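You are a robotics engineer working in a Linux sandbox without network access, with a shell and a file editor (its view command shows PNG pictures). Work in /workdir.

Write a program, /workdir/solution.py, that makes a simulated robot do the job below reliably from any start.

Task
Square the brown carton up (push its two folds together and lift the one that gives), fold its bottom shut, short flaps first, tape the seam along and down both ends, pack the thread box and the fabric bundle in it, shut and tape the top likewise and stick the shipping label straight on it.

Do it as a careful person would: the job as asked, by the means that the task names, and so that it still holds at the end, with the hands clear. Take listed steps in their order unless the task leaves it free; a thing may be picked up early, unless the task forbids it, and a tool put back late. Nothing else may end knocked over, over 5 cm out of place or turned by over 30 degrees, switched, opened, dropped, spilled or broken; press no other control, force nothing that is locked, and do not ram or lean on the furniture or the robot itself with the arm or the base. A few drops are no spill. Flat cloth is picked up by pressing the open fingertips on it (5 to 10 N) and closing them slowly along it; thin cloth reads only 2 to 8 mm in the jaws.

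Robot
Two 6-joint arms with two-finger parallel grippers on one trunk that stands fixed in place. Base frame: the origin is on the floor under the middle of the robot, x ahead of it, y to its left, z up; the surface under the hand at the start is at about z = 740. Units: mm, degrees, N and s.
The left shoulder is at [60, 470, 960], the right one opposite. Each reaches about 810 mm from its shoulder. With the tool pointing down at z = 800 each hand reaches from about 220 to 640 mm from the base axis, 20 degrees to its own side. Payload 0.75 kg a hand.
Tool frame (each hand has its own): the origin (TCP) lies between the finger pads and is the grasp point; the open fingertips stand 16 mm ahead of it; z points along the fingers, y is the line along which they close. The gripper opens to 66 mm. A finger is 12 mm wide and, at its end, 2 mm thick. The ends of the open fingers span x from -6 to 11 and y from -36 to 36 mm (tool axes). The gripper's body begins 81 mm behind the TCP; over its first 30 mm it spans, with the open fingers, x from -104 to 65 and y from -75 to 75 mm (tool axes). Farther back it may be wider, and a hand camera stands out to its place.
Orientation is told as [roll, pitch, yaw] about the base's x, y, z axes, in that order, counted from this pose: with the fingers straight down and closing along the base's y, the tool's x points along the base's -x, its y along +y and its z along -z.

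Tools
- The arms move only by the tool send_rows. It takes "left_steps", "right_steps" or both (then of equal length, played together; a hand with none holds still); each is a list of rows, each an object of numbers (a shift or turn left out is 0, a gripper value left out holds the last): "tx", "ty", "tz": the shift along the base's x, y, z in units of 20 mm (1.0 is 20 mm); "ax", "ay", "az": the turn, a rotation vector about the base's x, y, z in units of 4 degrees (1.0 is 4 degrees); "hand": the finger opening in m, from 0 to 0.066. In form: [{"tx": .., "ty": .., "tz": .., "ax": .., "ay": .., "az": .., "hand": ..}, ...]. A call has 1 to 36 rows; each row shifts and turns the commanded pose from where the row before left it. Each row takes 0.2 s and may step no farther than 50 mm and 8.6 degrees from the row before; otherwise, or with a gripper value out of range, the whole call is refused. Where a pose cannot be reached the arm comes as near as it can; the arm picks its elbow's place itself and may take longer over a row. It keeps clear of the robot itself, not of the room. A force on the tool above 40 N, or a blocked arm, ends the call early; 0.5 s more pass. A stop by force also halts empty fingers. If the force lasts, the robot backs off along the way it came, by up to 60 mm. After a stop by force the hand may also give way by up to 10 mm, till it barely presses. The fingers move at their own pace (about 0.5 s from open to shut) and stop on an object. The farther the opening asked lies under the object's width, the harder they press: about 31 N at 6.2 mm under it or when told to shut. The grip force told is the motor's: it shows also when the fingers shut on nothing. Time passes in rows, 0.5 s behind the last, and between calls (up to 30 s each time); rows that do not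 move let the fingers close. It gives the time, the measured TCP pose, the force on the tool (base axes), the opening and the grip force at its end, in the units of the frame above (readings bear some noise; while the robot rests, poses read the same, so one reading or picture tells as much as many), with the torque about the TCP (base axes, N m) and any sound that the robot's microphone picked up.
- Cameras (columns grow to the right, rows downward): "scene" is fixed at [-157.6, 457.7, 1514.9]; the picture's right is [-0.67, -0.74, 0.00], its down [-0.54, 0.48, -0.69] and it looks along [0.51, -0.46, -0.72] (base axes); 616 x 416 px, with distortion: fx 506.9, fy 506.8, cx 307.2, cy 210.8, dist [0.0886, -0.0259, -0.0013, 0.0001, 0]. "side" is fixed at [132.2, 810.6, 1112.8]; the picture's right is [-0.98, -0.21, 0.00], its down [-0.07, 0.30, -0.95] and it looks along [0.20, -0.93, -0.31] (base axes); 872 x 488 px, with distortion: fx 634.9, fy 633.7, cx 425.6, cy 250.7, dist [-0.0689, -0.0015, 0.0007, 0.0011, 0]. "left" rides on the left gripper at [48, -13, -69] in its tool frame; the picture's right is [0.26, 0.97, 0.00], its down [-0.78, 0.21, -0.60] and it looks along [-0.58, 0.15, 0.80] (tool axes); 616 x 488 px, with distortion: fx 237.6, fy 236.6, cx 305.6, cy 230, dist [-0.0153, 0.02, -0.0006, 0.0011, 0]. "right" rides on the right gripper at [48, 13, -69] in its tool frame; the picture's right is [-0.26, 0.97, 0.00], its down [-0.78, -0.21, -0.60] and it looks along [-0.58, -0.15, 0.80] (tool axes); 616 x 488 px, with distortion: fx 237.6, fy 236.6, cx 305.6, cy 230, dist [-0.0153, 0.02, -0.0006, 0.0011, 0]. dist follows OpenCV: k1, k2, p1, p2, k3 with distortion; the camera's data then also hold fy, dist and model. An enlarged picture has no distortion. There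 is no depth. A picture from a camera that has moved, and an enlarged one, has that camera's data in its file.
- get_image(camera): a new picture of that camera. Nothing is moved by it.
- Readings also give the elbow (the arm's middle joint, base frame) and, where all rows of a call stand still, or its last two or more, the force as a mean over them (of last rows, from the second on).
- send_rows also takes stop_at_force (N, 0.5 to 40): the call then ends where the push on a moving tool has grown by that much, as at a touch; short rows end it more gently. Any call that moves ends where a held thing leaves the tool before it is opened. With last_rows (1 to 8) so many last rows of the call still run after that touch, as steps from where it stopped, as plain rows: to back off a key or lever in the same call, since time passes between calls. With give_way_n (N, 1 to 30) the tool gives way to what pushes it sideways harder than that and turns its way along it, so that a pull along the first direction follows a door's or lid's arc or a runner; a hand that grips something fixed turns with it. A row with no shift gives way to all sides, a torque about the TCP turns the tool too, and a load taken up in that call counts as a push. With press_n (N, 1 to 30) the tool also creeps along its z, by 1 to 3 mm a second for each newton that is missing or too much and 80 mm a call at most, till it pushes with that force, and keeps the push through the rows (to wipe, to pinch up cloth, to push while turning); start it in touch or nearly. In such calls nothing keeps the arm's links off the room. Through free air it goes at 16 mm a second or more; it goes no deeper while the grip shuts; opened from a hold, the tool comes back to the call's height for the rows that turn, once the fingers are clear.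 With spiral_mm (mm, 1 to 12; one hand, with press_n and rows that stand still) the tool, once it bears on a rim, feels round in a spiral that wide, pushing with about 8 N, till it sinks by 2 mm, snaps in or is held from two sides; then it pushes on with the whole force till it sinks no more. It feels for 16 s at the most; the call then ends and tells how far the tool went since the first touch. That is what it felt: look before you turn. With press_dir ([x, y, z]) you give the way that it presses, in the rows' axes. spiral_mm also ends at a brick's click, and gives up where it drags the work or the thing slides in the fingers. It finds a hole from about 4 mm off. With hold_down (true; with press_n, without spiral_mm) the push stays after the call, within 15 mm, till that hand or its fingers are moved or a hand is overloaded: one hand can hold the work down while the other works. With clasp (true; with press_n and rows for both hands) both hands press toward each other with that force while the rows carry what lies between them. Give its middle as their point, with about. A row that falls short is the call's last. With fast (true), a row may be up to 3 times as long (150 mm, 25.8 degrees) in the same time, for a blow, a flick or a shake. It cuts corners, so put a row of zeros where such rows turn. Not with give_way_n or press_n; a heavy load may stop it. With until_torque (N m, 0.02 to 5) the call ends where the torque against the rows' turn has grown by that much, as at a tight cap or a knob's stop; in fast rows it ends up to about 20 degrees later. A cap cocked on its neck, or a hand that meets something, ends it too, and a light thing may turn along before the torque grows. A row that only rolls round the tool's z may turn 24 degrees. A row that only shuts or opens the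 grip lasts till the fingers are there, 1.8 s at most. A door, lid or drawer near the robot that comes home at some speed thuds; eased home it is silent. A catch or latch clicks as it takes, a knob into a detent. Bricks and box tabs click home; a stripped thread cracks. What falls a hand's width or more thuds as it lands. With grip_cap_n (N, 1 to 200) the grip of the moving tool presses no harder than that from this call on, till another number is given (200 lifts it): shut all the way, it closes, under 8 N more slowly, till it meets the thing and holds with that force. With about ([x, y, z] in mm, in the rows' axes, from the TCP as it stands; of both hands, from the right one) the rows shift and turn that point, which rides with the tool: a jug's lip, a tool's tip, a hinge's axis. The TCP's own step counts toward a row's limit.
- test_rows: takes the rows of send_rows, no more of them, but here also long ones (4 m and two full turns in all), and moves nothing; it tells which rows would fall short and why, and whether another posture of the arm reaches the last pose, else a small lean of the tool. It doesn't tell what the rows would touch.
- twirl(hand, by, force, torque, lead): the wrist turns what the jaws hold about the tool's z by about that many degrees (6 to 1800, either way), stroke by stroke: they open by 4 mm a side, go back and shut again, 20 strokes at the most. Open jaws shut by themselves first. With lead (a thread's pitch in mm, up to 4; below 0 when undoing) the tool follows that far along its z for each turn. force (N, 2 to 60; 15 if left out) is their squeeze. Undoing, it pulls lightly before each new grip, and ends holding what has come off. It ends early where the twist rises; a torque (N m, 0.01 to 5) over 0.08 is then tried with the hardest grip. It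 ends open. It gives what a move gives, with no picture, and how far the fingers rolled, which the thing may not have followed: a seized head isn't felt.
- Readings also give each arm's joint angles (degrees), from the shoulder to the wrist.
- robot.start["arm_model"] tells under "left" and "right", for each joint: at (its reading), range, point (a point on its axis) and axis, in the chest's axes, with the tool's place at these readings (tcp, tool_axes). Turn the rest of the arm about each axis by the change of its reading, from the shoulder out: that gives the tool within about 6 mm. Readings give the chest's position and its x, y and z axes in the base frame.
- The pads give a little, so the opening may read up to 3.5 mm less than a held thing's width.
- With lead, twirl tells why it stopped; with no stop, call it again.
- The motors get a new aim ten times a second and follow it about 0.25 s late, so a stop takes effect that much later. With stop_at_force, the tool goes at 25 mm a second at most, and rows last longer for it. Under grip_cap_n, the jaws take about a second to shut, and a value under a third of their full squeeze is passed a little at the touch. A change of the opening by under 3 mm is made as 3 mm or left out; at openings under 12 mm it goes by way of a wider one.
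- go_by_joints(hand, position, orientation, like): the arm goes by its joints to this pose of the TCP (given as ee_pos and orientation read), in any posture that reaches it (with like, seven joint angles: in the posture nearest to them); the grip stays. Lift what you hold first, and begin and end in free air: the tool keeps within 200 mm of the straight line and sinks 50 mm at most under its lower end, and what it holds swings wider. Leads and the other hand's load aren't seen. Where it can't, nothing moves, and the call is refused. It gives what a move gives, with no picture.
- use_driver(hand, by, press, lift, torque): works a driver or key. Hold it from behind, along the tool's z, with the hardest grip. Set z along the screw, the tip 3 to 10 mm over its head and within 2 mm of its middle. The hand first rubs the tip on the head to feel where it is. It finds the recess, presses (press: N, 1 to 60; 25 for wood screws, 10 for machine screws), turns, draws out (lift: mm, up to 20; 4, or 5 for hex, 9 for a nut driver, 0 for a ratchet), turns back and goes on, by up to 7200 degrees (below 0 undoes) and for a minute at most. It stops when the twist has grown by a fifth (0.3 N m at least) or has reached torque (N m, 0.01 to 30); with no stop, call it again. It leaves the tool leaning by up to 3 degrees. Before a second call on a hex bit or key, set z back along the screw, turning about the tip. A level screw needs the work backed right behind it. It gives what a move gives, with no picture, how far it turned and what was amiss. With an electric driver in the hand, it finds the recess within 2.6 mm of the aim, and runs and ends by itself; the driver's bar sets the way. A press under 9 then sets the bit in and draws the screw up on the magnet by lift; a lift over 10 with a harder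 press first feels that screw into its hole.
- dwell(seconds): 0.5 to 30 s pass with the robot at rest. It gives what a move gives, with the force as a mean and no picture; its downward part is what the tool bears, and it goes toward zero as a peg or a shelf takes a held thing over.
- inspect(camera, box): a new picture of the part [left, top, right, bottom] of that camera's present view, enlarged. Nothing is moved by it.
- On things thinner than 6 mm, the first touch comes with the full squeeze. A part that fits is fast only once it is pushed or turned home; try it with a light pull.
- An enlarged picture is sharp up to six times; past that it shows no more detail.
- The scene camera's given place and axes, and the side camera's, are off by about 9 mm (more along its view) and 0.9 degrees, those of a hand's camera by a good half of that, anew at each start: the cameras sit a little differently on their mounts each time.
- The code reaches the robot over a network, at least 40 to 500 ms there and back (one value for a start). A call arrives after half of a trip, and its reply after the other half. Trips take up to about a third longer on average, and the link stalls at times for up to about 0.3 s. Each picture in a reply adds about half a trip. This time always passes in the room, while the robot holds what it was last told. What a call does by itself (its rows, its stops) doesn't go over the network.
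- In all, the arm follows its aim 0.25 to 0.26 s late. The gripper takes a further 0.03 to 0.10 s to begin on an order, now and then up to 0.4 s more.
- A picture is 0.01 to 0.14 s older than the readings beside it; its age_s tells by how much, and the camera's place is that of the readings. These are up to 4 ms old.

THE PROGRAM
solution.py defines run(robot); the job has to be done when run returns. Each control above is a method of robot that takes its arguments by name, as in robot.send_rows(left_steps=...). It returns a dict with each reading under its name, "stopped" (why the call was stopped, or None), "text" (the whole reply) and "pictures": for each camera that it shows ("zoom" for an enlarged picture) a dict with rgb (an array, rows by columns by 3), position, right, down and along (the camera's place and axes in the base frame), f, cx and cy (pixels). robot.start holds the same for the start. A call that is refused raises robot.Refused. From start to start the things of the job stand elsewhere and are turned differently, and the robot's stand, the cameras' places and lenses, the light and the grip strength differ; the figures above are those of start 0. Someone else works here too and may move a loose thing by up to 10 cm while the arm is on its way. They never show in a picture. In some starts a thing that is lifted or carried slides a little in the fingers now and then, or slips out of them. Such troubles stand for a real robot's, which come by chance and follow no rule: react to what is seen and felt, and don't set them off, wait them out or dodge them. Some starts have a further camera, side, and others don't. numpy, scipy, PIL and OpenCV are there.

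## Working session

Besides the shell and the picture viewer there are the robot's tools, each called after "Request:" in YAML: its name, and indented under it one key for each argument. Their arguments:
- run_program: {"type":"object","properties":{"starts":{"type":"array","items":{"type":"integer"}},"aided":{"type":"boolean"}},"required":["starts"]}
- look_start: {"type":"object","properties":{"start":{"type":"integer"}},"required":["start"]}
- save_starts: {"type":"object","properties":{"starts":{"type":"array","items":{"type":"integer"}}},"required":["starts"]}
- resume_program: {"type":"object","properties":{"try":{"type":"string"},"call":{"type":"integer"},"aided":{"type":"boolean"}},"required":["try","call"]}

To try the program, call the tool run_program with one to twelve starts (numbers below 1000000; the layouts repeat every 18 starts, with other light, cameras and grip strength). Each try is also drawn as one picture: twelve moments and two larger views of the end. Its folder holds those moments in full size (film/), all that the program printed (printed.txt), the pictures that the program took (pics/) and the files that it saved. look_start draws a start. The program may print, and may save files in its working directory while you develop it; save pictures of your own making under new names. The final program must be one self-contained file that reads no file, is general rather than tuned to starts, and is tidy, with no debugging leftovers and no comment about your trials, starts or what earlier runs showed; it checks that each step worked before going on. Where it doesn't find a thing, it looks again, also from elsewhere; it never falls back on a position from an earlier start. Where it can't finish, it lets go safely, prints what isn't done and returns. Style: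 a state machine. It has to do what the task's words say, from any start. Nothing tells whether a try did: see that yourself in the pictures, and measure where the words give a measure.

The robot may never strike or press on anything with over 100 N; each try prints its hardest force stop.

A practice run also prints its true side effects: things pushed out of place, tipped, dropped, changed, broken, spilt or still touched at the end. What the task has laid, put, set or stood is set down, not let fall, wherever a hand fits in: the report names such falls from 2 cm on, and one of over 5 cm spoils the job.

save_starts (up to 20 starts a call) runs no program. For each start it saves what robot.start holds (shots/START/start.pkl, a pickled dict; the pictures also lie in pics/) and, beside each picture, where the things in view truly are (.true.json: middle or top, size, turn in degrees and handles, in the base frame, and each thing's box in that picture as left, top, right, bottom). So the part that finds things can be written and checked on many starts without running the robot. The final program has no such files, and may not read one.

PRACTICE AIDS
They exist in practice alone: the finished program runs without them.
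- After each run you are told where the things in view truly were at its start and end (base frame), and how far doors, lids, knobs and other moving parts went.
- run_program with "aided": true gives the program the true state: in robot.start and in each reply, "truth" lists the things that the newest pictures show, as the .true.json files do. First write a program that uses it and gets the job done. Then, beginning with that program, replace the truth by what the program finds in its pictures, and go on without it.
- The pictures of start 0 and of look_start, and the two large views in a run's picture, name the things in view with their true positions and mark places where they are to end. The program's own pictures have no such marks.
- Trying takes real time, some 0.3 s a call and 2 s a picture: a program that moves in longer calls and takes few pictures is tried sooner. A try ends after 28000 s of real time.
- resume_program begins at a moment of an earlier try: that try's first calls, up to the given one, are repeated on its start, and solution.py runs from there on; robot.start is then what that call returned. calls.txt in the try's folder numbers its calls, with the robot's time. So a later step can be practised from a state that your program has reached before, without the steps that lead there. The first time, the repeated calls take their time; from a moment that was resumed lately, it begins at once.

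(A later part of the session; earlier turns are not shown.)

View /tmp/a.png

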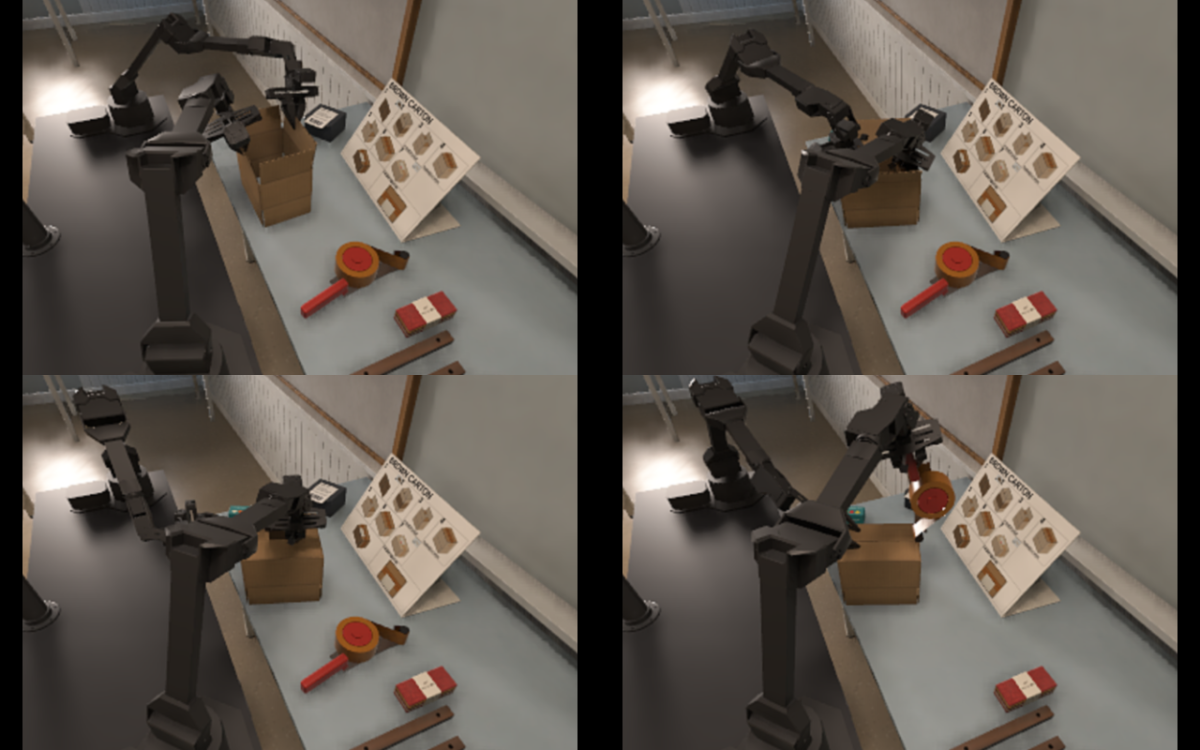

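```bash
cd /workdir; wc -l src/*.py dev/ex.py dev/te.py; cat src/a_geometry.py src/b_arms.py
```

```text
   136 src/a_geometry.py
   329 src/b_arms.py
   110 src/c_things.py
   256 src/d_view.py
   140 src/e_eyes.py
   142 src/f_open.py
   193 src/g_shut.py
   210 src/h_tape.py
   147 src/i_pack.py
   101 src/j_label.py
   113 src/z_run.py
    51 dev/ex.py
   111 dev/te.py
  2039 total
from collections import Counter, namedtuple
from copy import copy
from itertools import product

import cv2
import numpy as np
from scipy.linalg import block_diag
from scipy.spatial.transform import Rotation

# ---------------------------------------------------------------- geometry

EX, EY, EZ = np.eye(3)
DOWN = np.diag([-1.0, 1.0, -1.0])  # tool axes with the fingers straight down
TABLE = 740.0
HANDS = ("left", "right")
SIDE = {"left": 1.0, "right": -1.0}


def vec(*v):
    return np.array(v, float)


def unit(v):
    return np.asarray(v, float) / np.linalg.norm(v)


def sin(degrees):
    return np.sin(np.radians(degrees))


def cos(degrees):
    return np.cos(np.radians(degrees))


def wrap(degrees, period=360.0):
    return (degrees + period / 2) % period - period / 2


def turn(v):
    """Rotation matrix of a rotation vector in degrees."""
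    angle = np.linalg.norm(v)
    if angle < 1e-12:
        return np.eye(3)
    x, y, z = np.asarray(v, float) / angle
    k = np.array([[0, -z, y], [z, 0, -x], [-y, x, 0]])
    return np.eye(3) + sin(angle) * k + (1 - cos(angle)) * k @ k


def turn_of(matrix):
    """Rotation vector, in degrees, of a rotation matrix."""
    return np.degrees(Rotation.from_matrix(matrix).as_rotvec())


def rx(a):
    return turn((a, 0, 0))


def ry(a):
    return turn((0, a, 0))


def rz(a):
    return turn((0, 0, a))


def axes(z, x=None, y=None):
    """Axes with the given z, and x or y as near to the given one as can be."""
    z = unit(z)
    if x is None:
        x = np.cross(y, z)
    x = unit(x - z * (z @ x))
    return np.column_stack([x, np.cross(z, x), z])


def heading(v):
    return float(np.degrees(np.arctan2(v[1], v[0])))


class Pose:
    """A place p and axes R; `a @ b` is pose b, given in a, seen from outside a.

    A hand's pose may also hold the push that it is to give there: a force and its moment about p.
    """

    def __init__(self, p=(0, 0, 0), R=None, push=(0, 0, 0, 0, 0, 0)):
        self.p = np.array(p, float)
        self.R = np.eye(3) if R is None else np.array(R, float)
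        self.push = np.array(push, float)

    def __matmul__(self, other):
        return Pose(self.p + self.R @ other.p, self.R @ other.R)

    def __call__(self, points):
        return self.p + np.asarray(points, float) @ self.R.T

    def inv(self):
        return Pose(-self.R.T @ self.p, self.R.T)

    def shifted(self, v):
        return Pose(self.p + v, self.R, self.push)

    def pushing(self, force, point=None):
        lever = np.zeros(3) if point is None else point - self.p
        return Pose(self.p, self.R, np.r_[force, np.cross(lever, force)])

    def turned(self, v, about=None):
        about = self.p if about is None else about
        return Pose(about + turn(v) @ (self.p - about), turn(v) @ self.R)

    def toward(self, other, share):
        spin = turn(share * turn_of(other.R @ self.R.T))
        return Pose(self.p + share * (other.p - self.p), spin @ self.R, self.push + share * (other.push - self.push))

    def gap(self, other):
        """Distance and angle to another pose."""
        return np.linalg.norm(other.p - self.p), np.linalg.norm(turn_of(other.R @ self.R.T))

    @property
    def yaw(self):
        return heading(self.R[:, 0])


def flat_pose(x, y, yaw, z=TABLE):
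    return Pose((x, y, z), rz(yaw))


def block(low, high):
    """The eight corners of a box."""
    return np.array([(x, y, z) for x in (low[0], high[0]) for y in (low[1], high[1])
                     for z in (low[2], high[2])], float)


def drum(x, y, radius, bottom, top, sides=20):
    """Corners of a prism that stands for an upright cylinder."""
    a = np.arange(sides) * 360.0 / sides
    return np.array([(x + radius * cos(b), y + radius * sin(b), z) for b in a for z in (bottom, top)])
# ---------------------------------------------------------------- arms

TIP = 16.0        # fingertips ahead of the TCP
WIDE = 66.0       # widest opening
FOREARM, WRIST = 300.0, 199.7
UPPER_ARM = vec(60, 0, 300)
LINK_TO_TOOL = np.array([[0, 0, 1.0], [0, 1, 0], [-1, 0, 0]])
STIFFNESS = vec(145, 210, 430, 55, 60, 22)  # N m per radian
JOINT_RANGE = np.array([[-175, 175], [-104, 70], [2, 178], [-175, 175], [-105, 126], [-175, 175.0]])

HAND_OUTLINE = np.vstack([block(*part) for part in (
    ((-28, -75, -106), (25, 75, -84)), ((-25, -28, -210), (25, 28, -150)), ((-104, -22, -128), (-62, 22, -81)),
    ((44, -22, -84), (65, 22, -64)), ((-14, -60, -45), (18, 60, -45)), ((-5, -36, 0), (5, 36, TIP)))])
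HAND_BALLS = np.array([(0, 0, -10), (0, 45, -92), (0, -45, -92), (-75, 0, -105), (40, 0, -80), (0, 0, -170)])
BALL = 37.0           # the radius of these balls, which fill the hand
CLUTTER = TABLE + 80  # all that lies about is lower than this


class Trouble(Exception):
    """A step did not come out as it should."""


def shoulder(hand):
    return vec(60, 470 * SIDE[hand], 960)


def links(hand, q):
    """Axes of the upper arm, the forearm and the hand at the joint angles q."""
    s = -SIDE[hand]
    upper = rz(s * q[0]) @ ry(q[1])
    fore = upper @ ry(q[2] - 90)
    return upper, fore, fore @ rx(s * q[3]) @ ry(q[4]) @ rx(s * q[5])


def forward(hand, q):
    """Tool pose at the joint angles q."""
    upper, fore, link = links(hand, q)
    p = shoulder(hand) + upper @ UPPER_ARM + fore[:, 0] * FOREARM + link[:, 0] * WRIST
    return Pose(p, link @ LINK_TO_TOOL)


def inverse(hand, pose):
    """Joint angles for a tool pose (elbow up, wrist bent forward), or None out of reach."""
    s = -SIDE[hand]
    link = pose.R @ LINK_TO_TOOL.T
    wrist = pose.p - WRIST * link[:, 0] - shoulder(hand)
    out, span, upper = np.hypot(*wrist[:2]), np.linalg.norm(wrist), np.linalg.norm(UPPER_ARM)
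    bend = (upper ** 2 + span ** 2 - FOREARM ** 2) / (2 * upper * span)
    if abs(bend) > 1:
        return None
    rise = np.degrees(np.arctan2(wrist[2], out) + np.arccos(bend))
    lean = 90 - rise - np.degrees(np.arctan2(UPPER_ARM[0], UPPER_ARM[2]))
    pitch = -heading((out - upper * cos(rise), wrist[2] - upper * sin(rise)))
    m = (rz(heading(wrist)) @ ry(pitch)).T @ link
    return vec(s * heading(wrist), lean, pitch - lean + 90, s * heading((-m[2, 0], m[1, 0])),
               np.degrees(np.arccos(np.clip(m[0, 0], -1, 1))), s * heading((m[0, 2], m[0, 1])))


def skew(hand, q, offsets):
    """Where the tool is, seen from where it is read, if the joints truly stand by these offsets beyond q."""
    return forward(hand, q).inv() @ forward(hand, q + offsets)


def ease(hand, pose):
    """Degrees to spare at the tightest joint, a stretched arm and a straight wrist included."""
    q = inverse(hand, pose)
    if q is None:
        return -90.0
    return float(min((q - JOINT_RANGE[:, 0]).min(), (JOINT_RANGE[:, 1] - q).min(), q[4] - 8, q[2] - 18))


def easiest(hand, way, holds, enough=15.0):
    """The first of the holds with which the hand follows a thing's way with ease, else the best."""
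    return max(holds, key=lambda hold: min(enough, *(ease(hand, pose @ hold) for pose in way)))


def slack(hand, q, trend):
    """By how much the soft joints must be told beyond q: their sag, and their friction along the trend."""
    upper, fore, link = links(hand, np.r_[0, q[1:]])
    load = (upper @ UPPER_ARM)[0] / 300 + 0.55 * fore[0, 0] + 0.15 * link[0, 0]
    sag = vec(0, -1.32 * load, -0.3 * fore[0, 0], 0, 0, 0)
    return sag + 0.9 * trend * vec(0.17, 0.42 + 0.67 * abs(load), 0.42, 0.24, 0.28, 0.17)


def strain(hand, q, push):
    """By how much the joints must be told beyond q for the tool to give a push."""
    s = -SIDE[hand]
    upper, fore, link = links(hand, q)
    from_wrist = WRIST * link[:, 0]
    from_elbow = from_wrist + FOREARM * fore[:, 0]
    levers = [from_elbow + upper @ UPPER_ARM] * 2 + [from_elbow] + [from_wrist] * 3
    hinges = [s * EZ, upper[:, 1], upper[:, 1], s * fore[:, 0], (fore @ rx(s * q[3]))[:, 1], s * link[:, 0]]
    torques = np.sum(hinges * (np.cross(levers, push[:3]) + push[3:]), axis=1) / 1000
    return np.degrees(torques / STIFFNESS)


def tool(point, R, at=(0, 0, TIP)):
    """The tool pose with axes R that has its own point `at` (the fingertips' middle) at `point`."""
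    return Pose(np.asarray(point, float) - R @ np.asarray(at, float), R)


def leaning(toward, angle, camera):
    """Tool axes, fingers down, with the wrist leaning toward one side and the camera on another."""
    return axes(-unit(toward) * sin(angle) - EZ * cos(angle), x=camera)


def line(start, goal, count):
    return [start.toward(goal, (i + 1) / count) for i in range(count)]


def rows_for(start, goal, step=25.0, spin=6.0):
    distance, angle = start.gap(goal)
    return int(np.ceil(max(distance / step, angle / spin, np.linalg.norm((goal.push - start.push)[:3]) / 2.5)))


def sweep(hand, start, goal):
    """The poses from start to goal with the joints turning evenly; None if either is out of reach."""
    a, b = inverse(hand, start), inverse(hand, goal)
    if a is None or b is None:
        return None
    probe = [forward(hand, a + (b - a) * i / 12) for i in range(13)]
    gaps = np.array([p.gap(q) for p, q in zip(probe, probe[1:])]).max(0) * 12
    count = 1 + int(max(gaps[0] / 38, gaps[1] / 7.5))
    return [forward(hand, a + (b - a) * (i + 1) / count) for i in range(count)]


def room_between(paths):
    """The least gap between the hands on two paths that are played together."""
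    rows = range(max(map(len, paths.values())))
    a, b = (np.array([path[min(i, len(path) - 1)](HAND_BALLS) for i in rows]) for path in paths.values())
    return np.linalg.norm(a[:, :, None] - b[:, None], axis=3).min() - 2 * BALL


class Drive:
    """Turns the poses wanted of one hand into the poses that it has to be told."""

    def __init__(self, hand):
        self.hand = hand
        self.weight, self.weight_at, self.offsets = 0.0, np.zeros(3), np.zeros(6)
        self.told = self.bias = self.give = self.q = self.trend = None

    def restart(self, reading):
        self.told, self.bias, self.give = reading, Pose(), Pose()
        self.q, self.trend = inverse(self.hand, reading), np.zeros(6)

    def follow(self, pose):
        q = inverse(self.hand, pose)
        if q is not None:
            q = q - self.offsets
            strained = q + strain(self.hand, q, pose.push + pose.pushing(self.weight * EZ, pose(self.weight_at)).push)
            change = wrap(strained - (strained if self.q is None else self.q))
            moved = np.abs(change) > 0.2
            self.trend = np.where(moved, np.sign(change), self.trend)
            self.q = strained - np.where(moved, 0, change)
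            told = strained + slack(self.hand, q, self.trend)
            self.give = pose.inv() @ forward(self.hand, told)
        led = pose @ self.give
        return Pose(led.p + self.bias.p, led.R @ self.bias.R)

    def learn(self, pose):
        """The hand, free of touch, has come to this pose for what it was told."""
        self.q, self.bias = None, Pose()
        plain = self.follow(pose)
        self.bias = Pose(self.told.p - plain.p, plain.R.T @ self.told.R)


class Arms:
    """Moves both arms; keeps where the hands are (at) and the poses last wanted (aim)."""

    def __init__(self, robot):
        self.robot = robot
        self.reading, self.at, self.force, self.opening, self.joints = {}, {}, {}, {}, {}
        self.drives = {h: Drive(h) for h in HANDS}
        self.sounds = []
        self.obstacle = Pose(), np.zeros(3)  # the carton: its place on the table, and how far it reaches from there
        self.read(robot.start)
        self.aim = dict(self.at)
        for h, drive in self.drives.items():
            drive.restart(self.reading[h])
            drive.told = drive.follow(self.at[h])

    def read(self, reply):
        self.reply = reply
        self.sounds += str(reply.get("heard") or "").replace(",", " ").split()
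        for hand in HANDS:
            angles = Rotation.from_euler("xyz", reply[hand + "_orientation"], degrees=True)
            self.reading[hand] = Pose(reply[hand + "_ee_pos"], angles.as_matrix() @ DOWN)
            self.force[hand] = vec(*reply[hand + "_ft_force"])
            self.opening[hand] = reply[hand + "_grip_width"]
            self.joints[hand] = np.delete(reply[hand + "_joint angles"], 2)
            self.at[hand] = self.reading[hand] @ skew(hand, self.joints[hand], self.drives[hand].offsets)

    def correct(self, hand, offsets):
        """From now on the joints are taken to stand by these offsets beyond their readings. Nothing moves."""
        drive, aim = self.drives[hand], self.aim[hand]
        change = skew(hand, self.joints[hand] + drive.offsets, offsets - drive.offsets)
        drive.offsets, self.at[hand] = offsets, self.at[hand] @ change
        self.aim[hand] = Pose((aim @ change).p, aim.R @ change.R, aim.push)

    def tip(self, hand):
        return self.at[hand]((0, 0, TIP))

    def lead(self, hand):
        """How far the wanted place lies from the one that is read."""
        return self.aim[hand].p - self.at[hand].p

    def carry(self, hand, weight, at=(0, 0, 0)):
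        """From now on the hand bears this weight at this point of its own."""
        self.drives[hand].weight, self.drives[hand].weight_at = weight, np.asarray(at, float)

    def play(self, paths, grips=None, **options):
        """Runs a row or more for each pose of the paths. Returns whether all rows ran."""
        grips = grips or {}
        rows = {h: [] for h in paths}
        longest = max(map(len, paths.values()))
        for poses in zip(*(path + path[-1:] * (longest - len(path)) for path in paths.values())):
            legs = {h: (self.drives[h].told, self.drives[h].follow(p)) for h, p in zip(paths, poses)}
            parts = 1 + int(max(max(d / 49, a / 8.4) for d, a in (a.gap(b) for a, b in legs.values())))
            for h, (before, after) in legs.items():
                step = np.r_[(after.p - before.p) / 20, turn_of(after.R @ before.R.T) / 4] / parts
                row = dict(zip(("tx", "ty", "tz", "ax", "ay", "az"), step.tolist()))
                if h in grips:
                    row["hand"] = float(np.clip(grips[h], 0, WIDE)) / 1000
                rows[h] += [row] * parts
                self.drives[h].told = after
        self.aim.update({h: path[-1] for h, path in paths.items()})
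        for first in range(0, len(next(iter(rows.values()))), 36):
            self.read(self.robot.send_rows(**{h + "_steps": r[first:first + 36] for h, r in rows.items()}, **options))
            if self.reply["stopped"] or any("out of reach" in key for key in self.reply):
                self.aim = dict(self.at)
                for h in HANDS:
                    self.drives[h].restart(self.reading[h])
                if "left the tool" in (self.reply["stopped"] or ""):
                    raise Trouble("a thing slipped out of the fingers")
                return False
        return True

    def move(self, goals, step=25.0, spin=6.0, rows=1, grips=None, **options):
        """Takes the hands together, on straight lines, through their poses (one or a list each)."""
        goals = {h: g if isinstance(g, list) else [g] for h, g in goals.items()}
        paths = {h: [self.aim[h]] for h in goals}
        for leg in zip(*goals.values()):
            count = max(rows, *(rows_for(paths[h][-1], goal, step, spin) for h, goal in zip(goals, leg)))
            for h, goal in zip(goals, leg):
                paths[h] += line(paths[h][-1], goal, count)
        return self.play({h: p[1:] for h, p in paths.items()}, grips, **options)

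    def shift(self, shifts, **options):
        return self.move({h: self.aim[h].shifted(v) for h, v in shifts.items()}, **options)

    def grip(self, grips, rows=4, **options):
        return self.move({h: self.aim[h] for h in grips}, rows=rows, grips=grips, **options)

    def swing(self, goals, grips=None):
        """Takes the hands through free air with their joints turning evenly."""
        paths = {h: sweep(h, self.aim[h], goal) for h, goal in goals.items()}
        return self.play(paths, grips) if all(paths.values()) else self.move(goals, grips=grips)

    def clearance(self, poses):
        """How near a hand comes, at these poses, to the carton or to what lies about."""
        points = np.vstack([pose(HAND_OUTLINE) for pose in poses])
        place, reach = self.obstacle
        beyond = np.abs(place.inv()(points)) - reach
        distances = np.linalg.norm(np.maximum(beyond, 0), axis=1) + np.minimum(beyond.max(axis=1), 0)
        return min(distances.min(), points[:, 2].min() - CLUTTER)

    def route(self, hand, goal, margin):
        """A way to the goal: straight up, across and straight down, no higher than it has to be."""
        start, best = Pose(self.aim[hand].p, self.aim[hand].R), None
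        for up, down in sorted(product(range(0, 201, 40), repeat=2), key=sum):
            high, over = start.shifted(up * EZ), goal.shifted(down * EZ)
            across = sweep(hand, high, over)
            if across and min(ease(hand, high) if up else 1, ease(hand, over) if down else 1) > 0:
                room = self.clearance([high] + across)
                if best is None or room > best[0] + 2:
                    best = room, line(start, high, up // 20) + across + [over] + line(over, goal, down // 20)
                if room > margin:
                    break
        if best is None:
            raise Trouble("the %s hand cannot get there" % hand)
        return best[1]

    def travel(self, goals, grips=None, margin=20.0):
        """Takes the hands to free places, clear of the carton and of each other, and settles them there."""
        for _ in range(3):
            paths = {h: self.route(h, goal, margin) for h, goal in goals.items()}
            if len(paths) > 1:
                timings = [{**paths, h: [self.aim[h]] * wait + paths[h]} for wait in (0, 4, 8, 16) for h in HANDS]
                paths = max(timings, key=lambda timing: min(round(room_between(timing)), 35))
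            if self.play(paths, grips):
                return self.settle(goals)
            self.shift({h: 25 * EZ for h in goals})
            self.settle(goals)
        raise Trouble("the way is blocked")

    def settle(self, hands, within=3.0):
        """In free air: learns what is left of the joints' give and corrects for it."""
        goals = {h: self.aim[h] for h in hands}
        for _ in range(2):
            off = {h: g for h, g in goals.items() if max(g.gap(self.at[h]) * vec(1, 2.5)) > within}
            for h in off:
                self.drives[h].learn(self.at[h])
                self.aim[h] = self.at[h]
            if not off or not self.move(off, rows=2, step=12):
                return

    def trim(self, hand, direction, within=3.0):
        """In touch with something: corrects what the hand lacks along a direction in which it is free."""
        for _ in range(2 if within > 2 else 4):
            lack = self.lead(hand) @ direction
            if abs(lack) < within:
                return
            self.drives[hand].bias.p += np.clip(lack, -15, 15) * direction
            self.move({hand: self.aim[hand]}, rows=2)

    def feel(self, ways, reach, step=3.0):
        """Steps each hand along its way till it stays behind, and aims it there. Returns whether all did."""
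        ways = dict(ways)
        for _ in range(int(reach / step)):
            before = dict(self.at)
            if not self.shift({h: step * way for h, way in ways.items()}):
                return False
            for h, way in list(ways.items()):
                if (self.at[h].p - before[h].p) @ way < 0.45 * step and self.lead(h) @ way > 0.6 * step:
                    self.aim[h] = self.aim[h].shifted(-(self.lead(h) @ way) * way)
                    del ways[h]
            if not ways:
                return True
        return False
```

```bash
cd /workdir; cat src/c_things.py src/h_tape.py
```

```text
# ---------------------------------------------------------------- the things of the job

CARD = 3.5                      # thickness of the carton's board
HALF = vec(105, 75)             # half the inner length and width
HEIGHT = 101.0                  # of the walls
FLAP = 76.0
# A standing carton's frame has its origin level with the upper hinges, x along the seam and away from the robot.
# Each upper flap: its turn about z, the hinge's distance and height, half its length.
FLAPS = {"left": (0, 75, 0, 102), "right": (180, 75, 0, 102), "far": (-90, 105, -4, 72), "near": (90, 105, -4, 72)}


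def flap(name, angle):
    """A flap's frame: x along its hinge, y out through it, z to its edge. It is upright at 0 and shut at 90."""
    spin, out, height, _ = FLAPS[name]
    return Pose(R=rz(spin)) @ Pose((0, out, height), rx(angle))


# The tape gun's frame has its origin in its middle, x along the handle to the nose and z up as it lies.
ROLLER = vec(141.5, -50.5, 0)
ROLLER_RADIUS = 12.0
GUN_PITCH = 54.5  # by which it tips in the hand as it is lifted
GUN_WEIGHT, GUN_BALANCE = 4.0, vec(20, 0, 0)
NOSE_DOWN = np.array([[0, 1.0, 0], [0, 0, -1], [-1, 0, 0]])  # its axes, upright over the seam, in the carton's frame


# What a camera is to find is given as flat, convex faces: an array of faces by corners by coordinates.

def box_faces(low, high):
    return block(low, high)[[[0, 1, 3, 2], [4, 6, 7, 5], [0, 4, 5, 1], [2, 3, 7, 6], [1, 5, 7, 3]]]


def carton_faces(wall, upper, lower=0.0):
    """The standing carton with its short walls at this angle to the long ones, and its flaps at these angles."""
    slant, faces = vec(cos(wall), sin(wall), 0), []
    for (spin, _, height, half), angle in zip(FLAPS.values(), upper):
        long, side = height == 0, cos(spin) - sin(spin)
        along, out = (EX, side * EY) if long else (slant, side * vec(sin(wall), -cos(wall), 0))
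        middle = side * (HALF[1] * slant if long else HALF[0] * EX) - HEIGHT / 2 * EZ
        spans = [(middle + CARD / 2 * out + HEIGHT / 2 * EZ, -HEIGHT * EZ, half + 4.5)]
        for up, bend in ((EZ, angle), (-EZ, lower)):
            root = middle + (HEIGHT / 2 + height) * up + CARD / 2 * (cos(bend) * out + sin(bend) * up)
            spans.append((root, FLAP * (cos(bend) * up - sin(bend) * out), half))
        faces += [[root - width * along, root + width * along, root + span + width * along, root + span - width * along]
                  for root, span, width in spans]
    return np.array(faces)


def lying_faces(wall):
    """The open carton on a long wall: its frame has its origin under that wall's middle and x along the bore."""
    wall = max(wall, 0)
    middle = Pose((-HEIGHT / 2, -HALF[1] * cos(wall), CARD + HALF[1] * sin(wall)), axes(-EX, x=-EY))
    return middle(carton_faces(wall, np.zeros(4)))


def tipped_faces(*flaps):
    """The carton on a short wall: its frame has its origin in its middle and x toward the taped bottom."""
    return Pose(-HEIGHT / 2 * EX, axes(-EX, x=EZ))(carton_faces(90, flaps, 90))


def gun_faces():
    """The gun's red parts: its handle and the hub of its roll."""
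    handle = box_faces((-153, -27, -16), (-23, -7, 14))
    return np.vstack([handle[:, [0, 1, 2, 3] + [3] * 16], [drum(36, 9.5, 36, 26, 26)[::2]]])


def finger_faces(opening, back=36.0):
    """Both fingers, from their tips so far back, in the tool's frame."""
    tip = [(x, y, TIP) for x in (-3.3, 7.4) for y in (0, 2)]
    base = [(x, y, TIP - back) for x in (-3.3 - 0.16 * back, 7.4 + 0.25 * back) for y in (0, 2 + 0.35 * back)]
    finger = (np.array(base + tip) + (0, opening / 2, 0))[[[0, 1, 5, 4], [2, 3, 7, 6], [0, 2, 6, 4], [1, 3, 7, 5]]]
    return np.vstack([finger, finger * (1, -1, 1)])


class Shape:
    """A thing that stands on the table, told by values: its x, y and yaw, then the angles of its hinges.

    own(*angles) gives its faces in its own frame, which is at this height. The angles are mostly near one of the
    usual sets, by about their spreads; those with a range may be anywhere in it.
    """

    def __init__(self, own, height, colour, period=180, usual=((),), spreads=(), ranges=()):
        self.own, self.height, self.colour, self.period, self.usual = own, height, colour, period, usual
        self.spreads, self.ranges = vec(20, 20, 10, *spreads), dict(ranges)

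    def pose(self, values):
        return flat_pose(*values[:3], self.height)

    def faces(self, values):
        return self.pose(values)(self.own(*values[3:]))


def standing(height, lower):
    usual = [(90, 0, 0, 0, 0), (90, -22, -32, -5, -5), (90, -22, -32, 76, 76), (90, 53, 53, 80, 80), (90, 90, 90, 90, 90)]
    return Shape(lambda wall, *flaps: carton_faces(wall, flaps, lower), height, "brown", 180, usual, (3, 10, 10, 10, 10),
                 dict.fromkeys(range(4, 8), range(-42, 91, 6)))


STANCES = {
    "lying": Shape(lying_faces, TABLE, "brown", 180, [(0,), (22,), (55,), (88,)], [12], {3: range(0, 101, 10)}),
    "bottom": standing(TABLE + FLAP - 1 + HEIGHT, 0),
    "tipped": Shape(tipped_faces, TABLE + CARD + HALF[0], "brown", 360, [(0, 0, 0, 0)], [4] * 4),
    "top": standing(TABLE + CARD + HEIGHT, 90)}
TALLEST = {"lying": 160, "bottom": 256, "tipped": 220, "top": 184}
THINGS = {
    "thread box": Shape(lambda: box_faces((-62.5, -26, 0), (62.5, 26, 44)), TABLE, "teal"),
    "fabric bundle": Shape(lambda: np.vstack([box_faces((x, -27, 31), (x + 46, 27, 38)) for x in (-65, 19)]), TABLE, "red"),
    "tape gun": Shape(gun_faces, TABLE + 29, "red", 360),
    "label": Shape(lambda: box_faces((-57, -38, 0), (57, 38, 0))[4:], TABLE + 75, "white")}
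STUCK_LABEL = Shape(THINGS["label"].own, TABLE + 2 * CARD + HEIGHT, "white")
Held = namedtuple("Held", "faces colour spreads")  # a thing that rides with a hand: its faces in the tool's frame
# ---------------------------------------------------------------- taping

SEAM_END = HALF[0] + CARD + ROLLER_RADIUS  # the roller's middle, as it touches an end wall


def gun_hold(pitch=GUN_PITCH, tcp=(-61, -18, 0)):
    """The tool in the gun's frame: on the handle, with the camera toward the nose."""
    return Pose(tcp, ry(-pitch) @ DOWN @ rz(180))


def rollable(hand, pose, limit=168.0):
    """The pose, rolled just enough about the fingers for the wrist to reach it."""
    roll = inverse(hand, pose)[5]
    return pose @ Pose(R=rz(-SIDE[hand] * (np.clip(roll, -limit, limit) - roll)))


def rolling(hold, box, x, z, tilt, y=0.0, push=(0, 0)):
    """The hand's pose with the roller's middle x along the seam and z over the top, pushing along and up.

    Under load the gun twists a little about the fingers.
    """
    gun = box @ Pose((x, y, z + CARD), ry(tilt) @ NOSE_DOWN) @ Pose(-ROLLER)
    hand = gun @ hold
    force = box.R @ (push[0], 0, push[1])
    load = hand.pushing(force, gun(ROLLER)).push + hand.pushing(GUN_WEIGHT * EZ, gun(GUN_BALANCE)).push
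    twist = np.clip(0.007 * load[3:] @ hand.R[:, 2], -6, 6)
    return (hand @ Pose(R=rz(twist))).pushing(force, gun(ROLLER))


def in_gun_reach(box):
    """Whether the gun can be taken from end to end of a carton that stands so."""
    stations = ((SEAM_END + 14, -46, -7), (SEAM_END + 4, 24, -15), (-SEAM_END, -50, -68))
    return min(ease("right", rolling(gun_hold(), box, *station)) for station in stations) > 9 and not astray(box, 60, 18)


def gun_grip(lying):
    """The hand on the handle of the gun as it lies."""
    return rollable("right", lying @ gun_hold(5, (-48, -17, 5)))


def holds_gun(job):
    return 15 < job.arms.opening["right"] < 36


def gun_aloft(job):
    """Two poses high over the gun's place: as it was picked up, and turned for the seam."""
    high = gun_grip(job.gun_home).shifted(230 * EZ)
    return high, Pose(high.p + 40 * EZ, axes(-EZ, y=rolling(job.gun_hold, work_place(0), 0, 0, 0).R[:, 1]))


def take_gun(job):
    """Picks the tape gun up; in a light grip it tips, nose down, until its handle rests against the hand."""
    arms = job.arms
    job.eyes.thing("tape gun", "right")
    lying = job.approach("tape gun", lambda: {"right": gun_grip(job.eyes.pose("tape gun")).shifted(65 * EZ)}, {"right": 56})
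    job.gun_home = job.gun_home or lying
    job.must(arms.move({"right": gun_grip(lying)}, step=9), "met something at the tape gun")
    arms.grip({"right": 0}, rows=7, grip_cap_n=12)
    job.note("gripped")
    job.must(holds_gun(job), "missed the tape gun")
    arms.carry("right", GUN_WEIGHT, gun_hold().inv()(GUN_BALANCE))
    job.must(arms.shift({"right": 230 * EZ}, step=14), "could not lift the tape gun")
    arms.grip({"right": 0}, grip_cap_n=200)
    job.note("up")
    job.gun_hold = job.eyes.gun_hold()
    return tape_seam


def tape_seam(job):
    """Rolls one strip up the far end, along the seam and down the near end, and cuts it off.

    The tape rips as it is laid and snaps as it is cut. A strip that did not sound so is laid over again.
    """
    arms, box, end = job.arms, job.box, SEAM_END
    holding = arms.aim["left"]
    job.strip_sounded_right[job.end] = False

    def roll(*stations, step=5):
        """Each station: x, z and tilt of the roller, and its push along and up, which the left hand counters."""
        right = [rolling(job.gun_hold, box, x, z, tilt, push=push) for x, z, tilt, *push in stations]
        left = [holding.pushing(holding.push[:3] - 0.6 * along * (abs(along) > 2) * box.R[:, 0]) for *_, along, _ in stations]
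        job.must(arms.move({"left": left, "right": right}, step=step, spin=3), "the tape gun was stopped on the carton")

    def stick(x, z, tilt, way, pushes):
        """Presses harder and harder till the tape is heard; gives the push with which to roll on."""
        arms.sounds[:] = [sound for sound in arms.sounds if sound != "rip"]
        for push in pushes:
            roll((x, z, tilt, *(push * vec(*way))))
            if "rip" in arms.sounds:
                break
        return push + 1.5

    def listen(where):
        job.must("rip" in arms.sounds and "snap" not in arms.sounds, "the tape did not stick " + where)
        arms.sounds.clear()

    arms.swing({"right": gun_aloft(job)[1]})
    arms.swing({"right": rolling(job.gun_hold, box, end + 20, -10, -7, -150)})
    job.must(arms.move({"right": rolling(job.gun_hold, box, end + 14, -46, -7)}, step=15), "met something behind the carton")
    arms.settle(["right"])
    job.note("ready")
    job.gun_hold = job.eyes.gun_hold()
    arms.sounds.clear()
    roll((end + 8, -46, -7, 0, 0), (end, -46, -7, 0, 0), step=6)
    force = stick(end, -46, -7, (-1, 0), (5, 6, 7, 8))
    job.note("on far")
    roll((end, -12, -13, -force, 0))
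    arms.trim("right", EZ)
    job.note("far top")
    listen("to the far end")
    roll((end + 4, -6, -15, 0, 0), (end + 4, 24, -15, 0, 0), step=10)
    arms.settle(["right"])
    roll((97, 22, -15, 0, 0), step=10)
    arms.settle(["right"])
    job.note("over")
    roll((97, ROLLER_RADIUS, -15, 0, -11))
    job.must(arms.lead("right")[2] < 14, "the roller missed the top")
    flat = ROLLER_RADIUS - max(arms.lead("right")[2], 0)
    force = stick(97, flat, -15, (0, -1), (11, 13.5, 16, 18.5))
    job.note("on top")
    roll((60, flat, -15, -1, -force), (10, flat, -15, -1, -force), step=9)
    listen("along the seam")
    job.note("mid")

    side = box @ tool((0, 56, CARD), leaning(EY, 50, EY))
    arms.move({"left": Pose(holding.p + box.R @ (-30, 20, 50), holding.R)}, step=12)
    arms.swing({"left": Pose(box((-80, 130, 80)), holding.toward(side, 0.5).R)})
    arms.swing({"left": side.shifted(box.R @ (0, 25, 45))})
    arms.move({"left": side.shifted(20 * EZ)})
    arms.settle(["left"])
    holding = side.pushing(-17 * EZ)
    job.must(arms.move({"left": holding}, step=8), "could not hold the carton")
    job.note("side")

    roll((-60, flat, -18, -1, -force), (-101, flat, -26, -1, 0.5 - force), step=9)
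    job.note("off")
    roll((-106, flat, -30, 0, 0), step=30)
    job.gun_hold = job.eyes.gun_hold()
    roll((-end - 10, 6, -45, 0, 0), (-end - 10, -11, -66, 0, 0), step=30)
    arms.settle(["right"])
    job.note("round")
    listen("along the seam")
    roll((-end, -11, -68, 0, 0), step=4)
    force = stick(-end, -11, -68, (1, 0), (5, 6, 7, 8))
    job.note("edge")
    roll((-end, -50, -68, force, 0))
    arms.trim("right", EZ, 5)
    job.note("wall")
    listen("to the near end")
    job.strip_sounded_right[job.end] = True
    for station in ((-end - 7, -50, -66, 0, 0), (-end - 10, -64, -52, 0, 0), (-end - 20, -64, -34, 0, 0)):
        if "snap" not in arms.sounds:
            roll(station)
    job.note("cut")
    return leave_seam


def leave_seam(job):
    """Takes the gun off to the right of the carton, which the left hand holds down till then."""
    arms, box = job.arms, job.box
    if not holds_gun(job):
        return start_over
    x, y, z = (box.inv() @ arms.at["right"] @ job.gun_hold.inv())(ROLLER)
    if y > -130:
        arms.move({"left": arms.aim["left"].pushing(-17 * (arms.tip("left")[2] < box.p[2] + 20) * EZ)})
        off_wall = (12 * np.sign(x) * (abs(x) > HALF[0]), 0, 15)
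        arms.move({"right": [arms.aim["right"].shifted(box.R @ off_wall).pushing(np.zeros(3)),
                             rolling(job.gun_hold, box, x + off_wall[0], 40, -25 if x < 0 else -12, -60)]}, step=15)
        arms.move({"right": rolling(job.gun_hold, box, 0.4 * x, 50, -10, -190),
                   "left": Pose(arms.aim["left"].p + box.R @ (0, 50, 70), arms.aim["left"].R)})
    return return_gun


def lift_gun(job):
    """Lifts the gun, if the hand still has it, so that it can be laid back."""
    arms = job.arms
    if not holds_gun(job):
        return start_over
    arms.carry("right", GUN_WEIGHT, gun_hold().inv()(GUN_BALANCE))
    arms.shift({"right": max(TABLE + 250 - arms.at["right"].p[2], 20) * EZ}, step=14)
    arms.grip({"right": 0}, grip_cap_n=200)
    arms.settle(["right"])
    return return_gun


def return_gun(job):
    """Sets the gun's nose down where it lay and lowers its handle round that point."""
    arms = job.arms
    high, turned = gun_aloft(job)
    nose = job.gun_home((ROLLER[0] + ROLLER_RADIUS, 0, 0)) * (1, 1, 0) + (TABLE + 3) * EZ
    level = gun_grip(job.gun_home).shifted(job.gun_home.R @ (-10, 0, -2))

    def lowered(dip):
        return Pose(level.turned(job.gun_home.R @ (0, dip, 0), nose).p, level.R)

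    arms.swing({"right": turned})
    arms.swing({"right": high})
    arms.move({"right": lowered(43).shifted(25 * EZ)})
    arms.settle(["right"])
    job.note("over")
    arms.move({"right": lowered(43)}, step=8, grips={"right": 0}, grip_cap_n=12)
    arms.carry("right", 1.5)
    job.must(arms.move({"right": [lowered(a) for a in range(40, -1, -4)]}, step=10), "could not lay the tape gun down")
    job.note("down")
    arms.carry("right", 0)
    arms.grip({"right": 50}, grip_cap_n=200)
    arms.shift({"right": -70 * level.R[:, 2] + 60 * EZ}, step=20)
    job.note("laid")
    job.gun_home = None
    return look_at_carton
```

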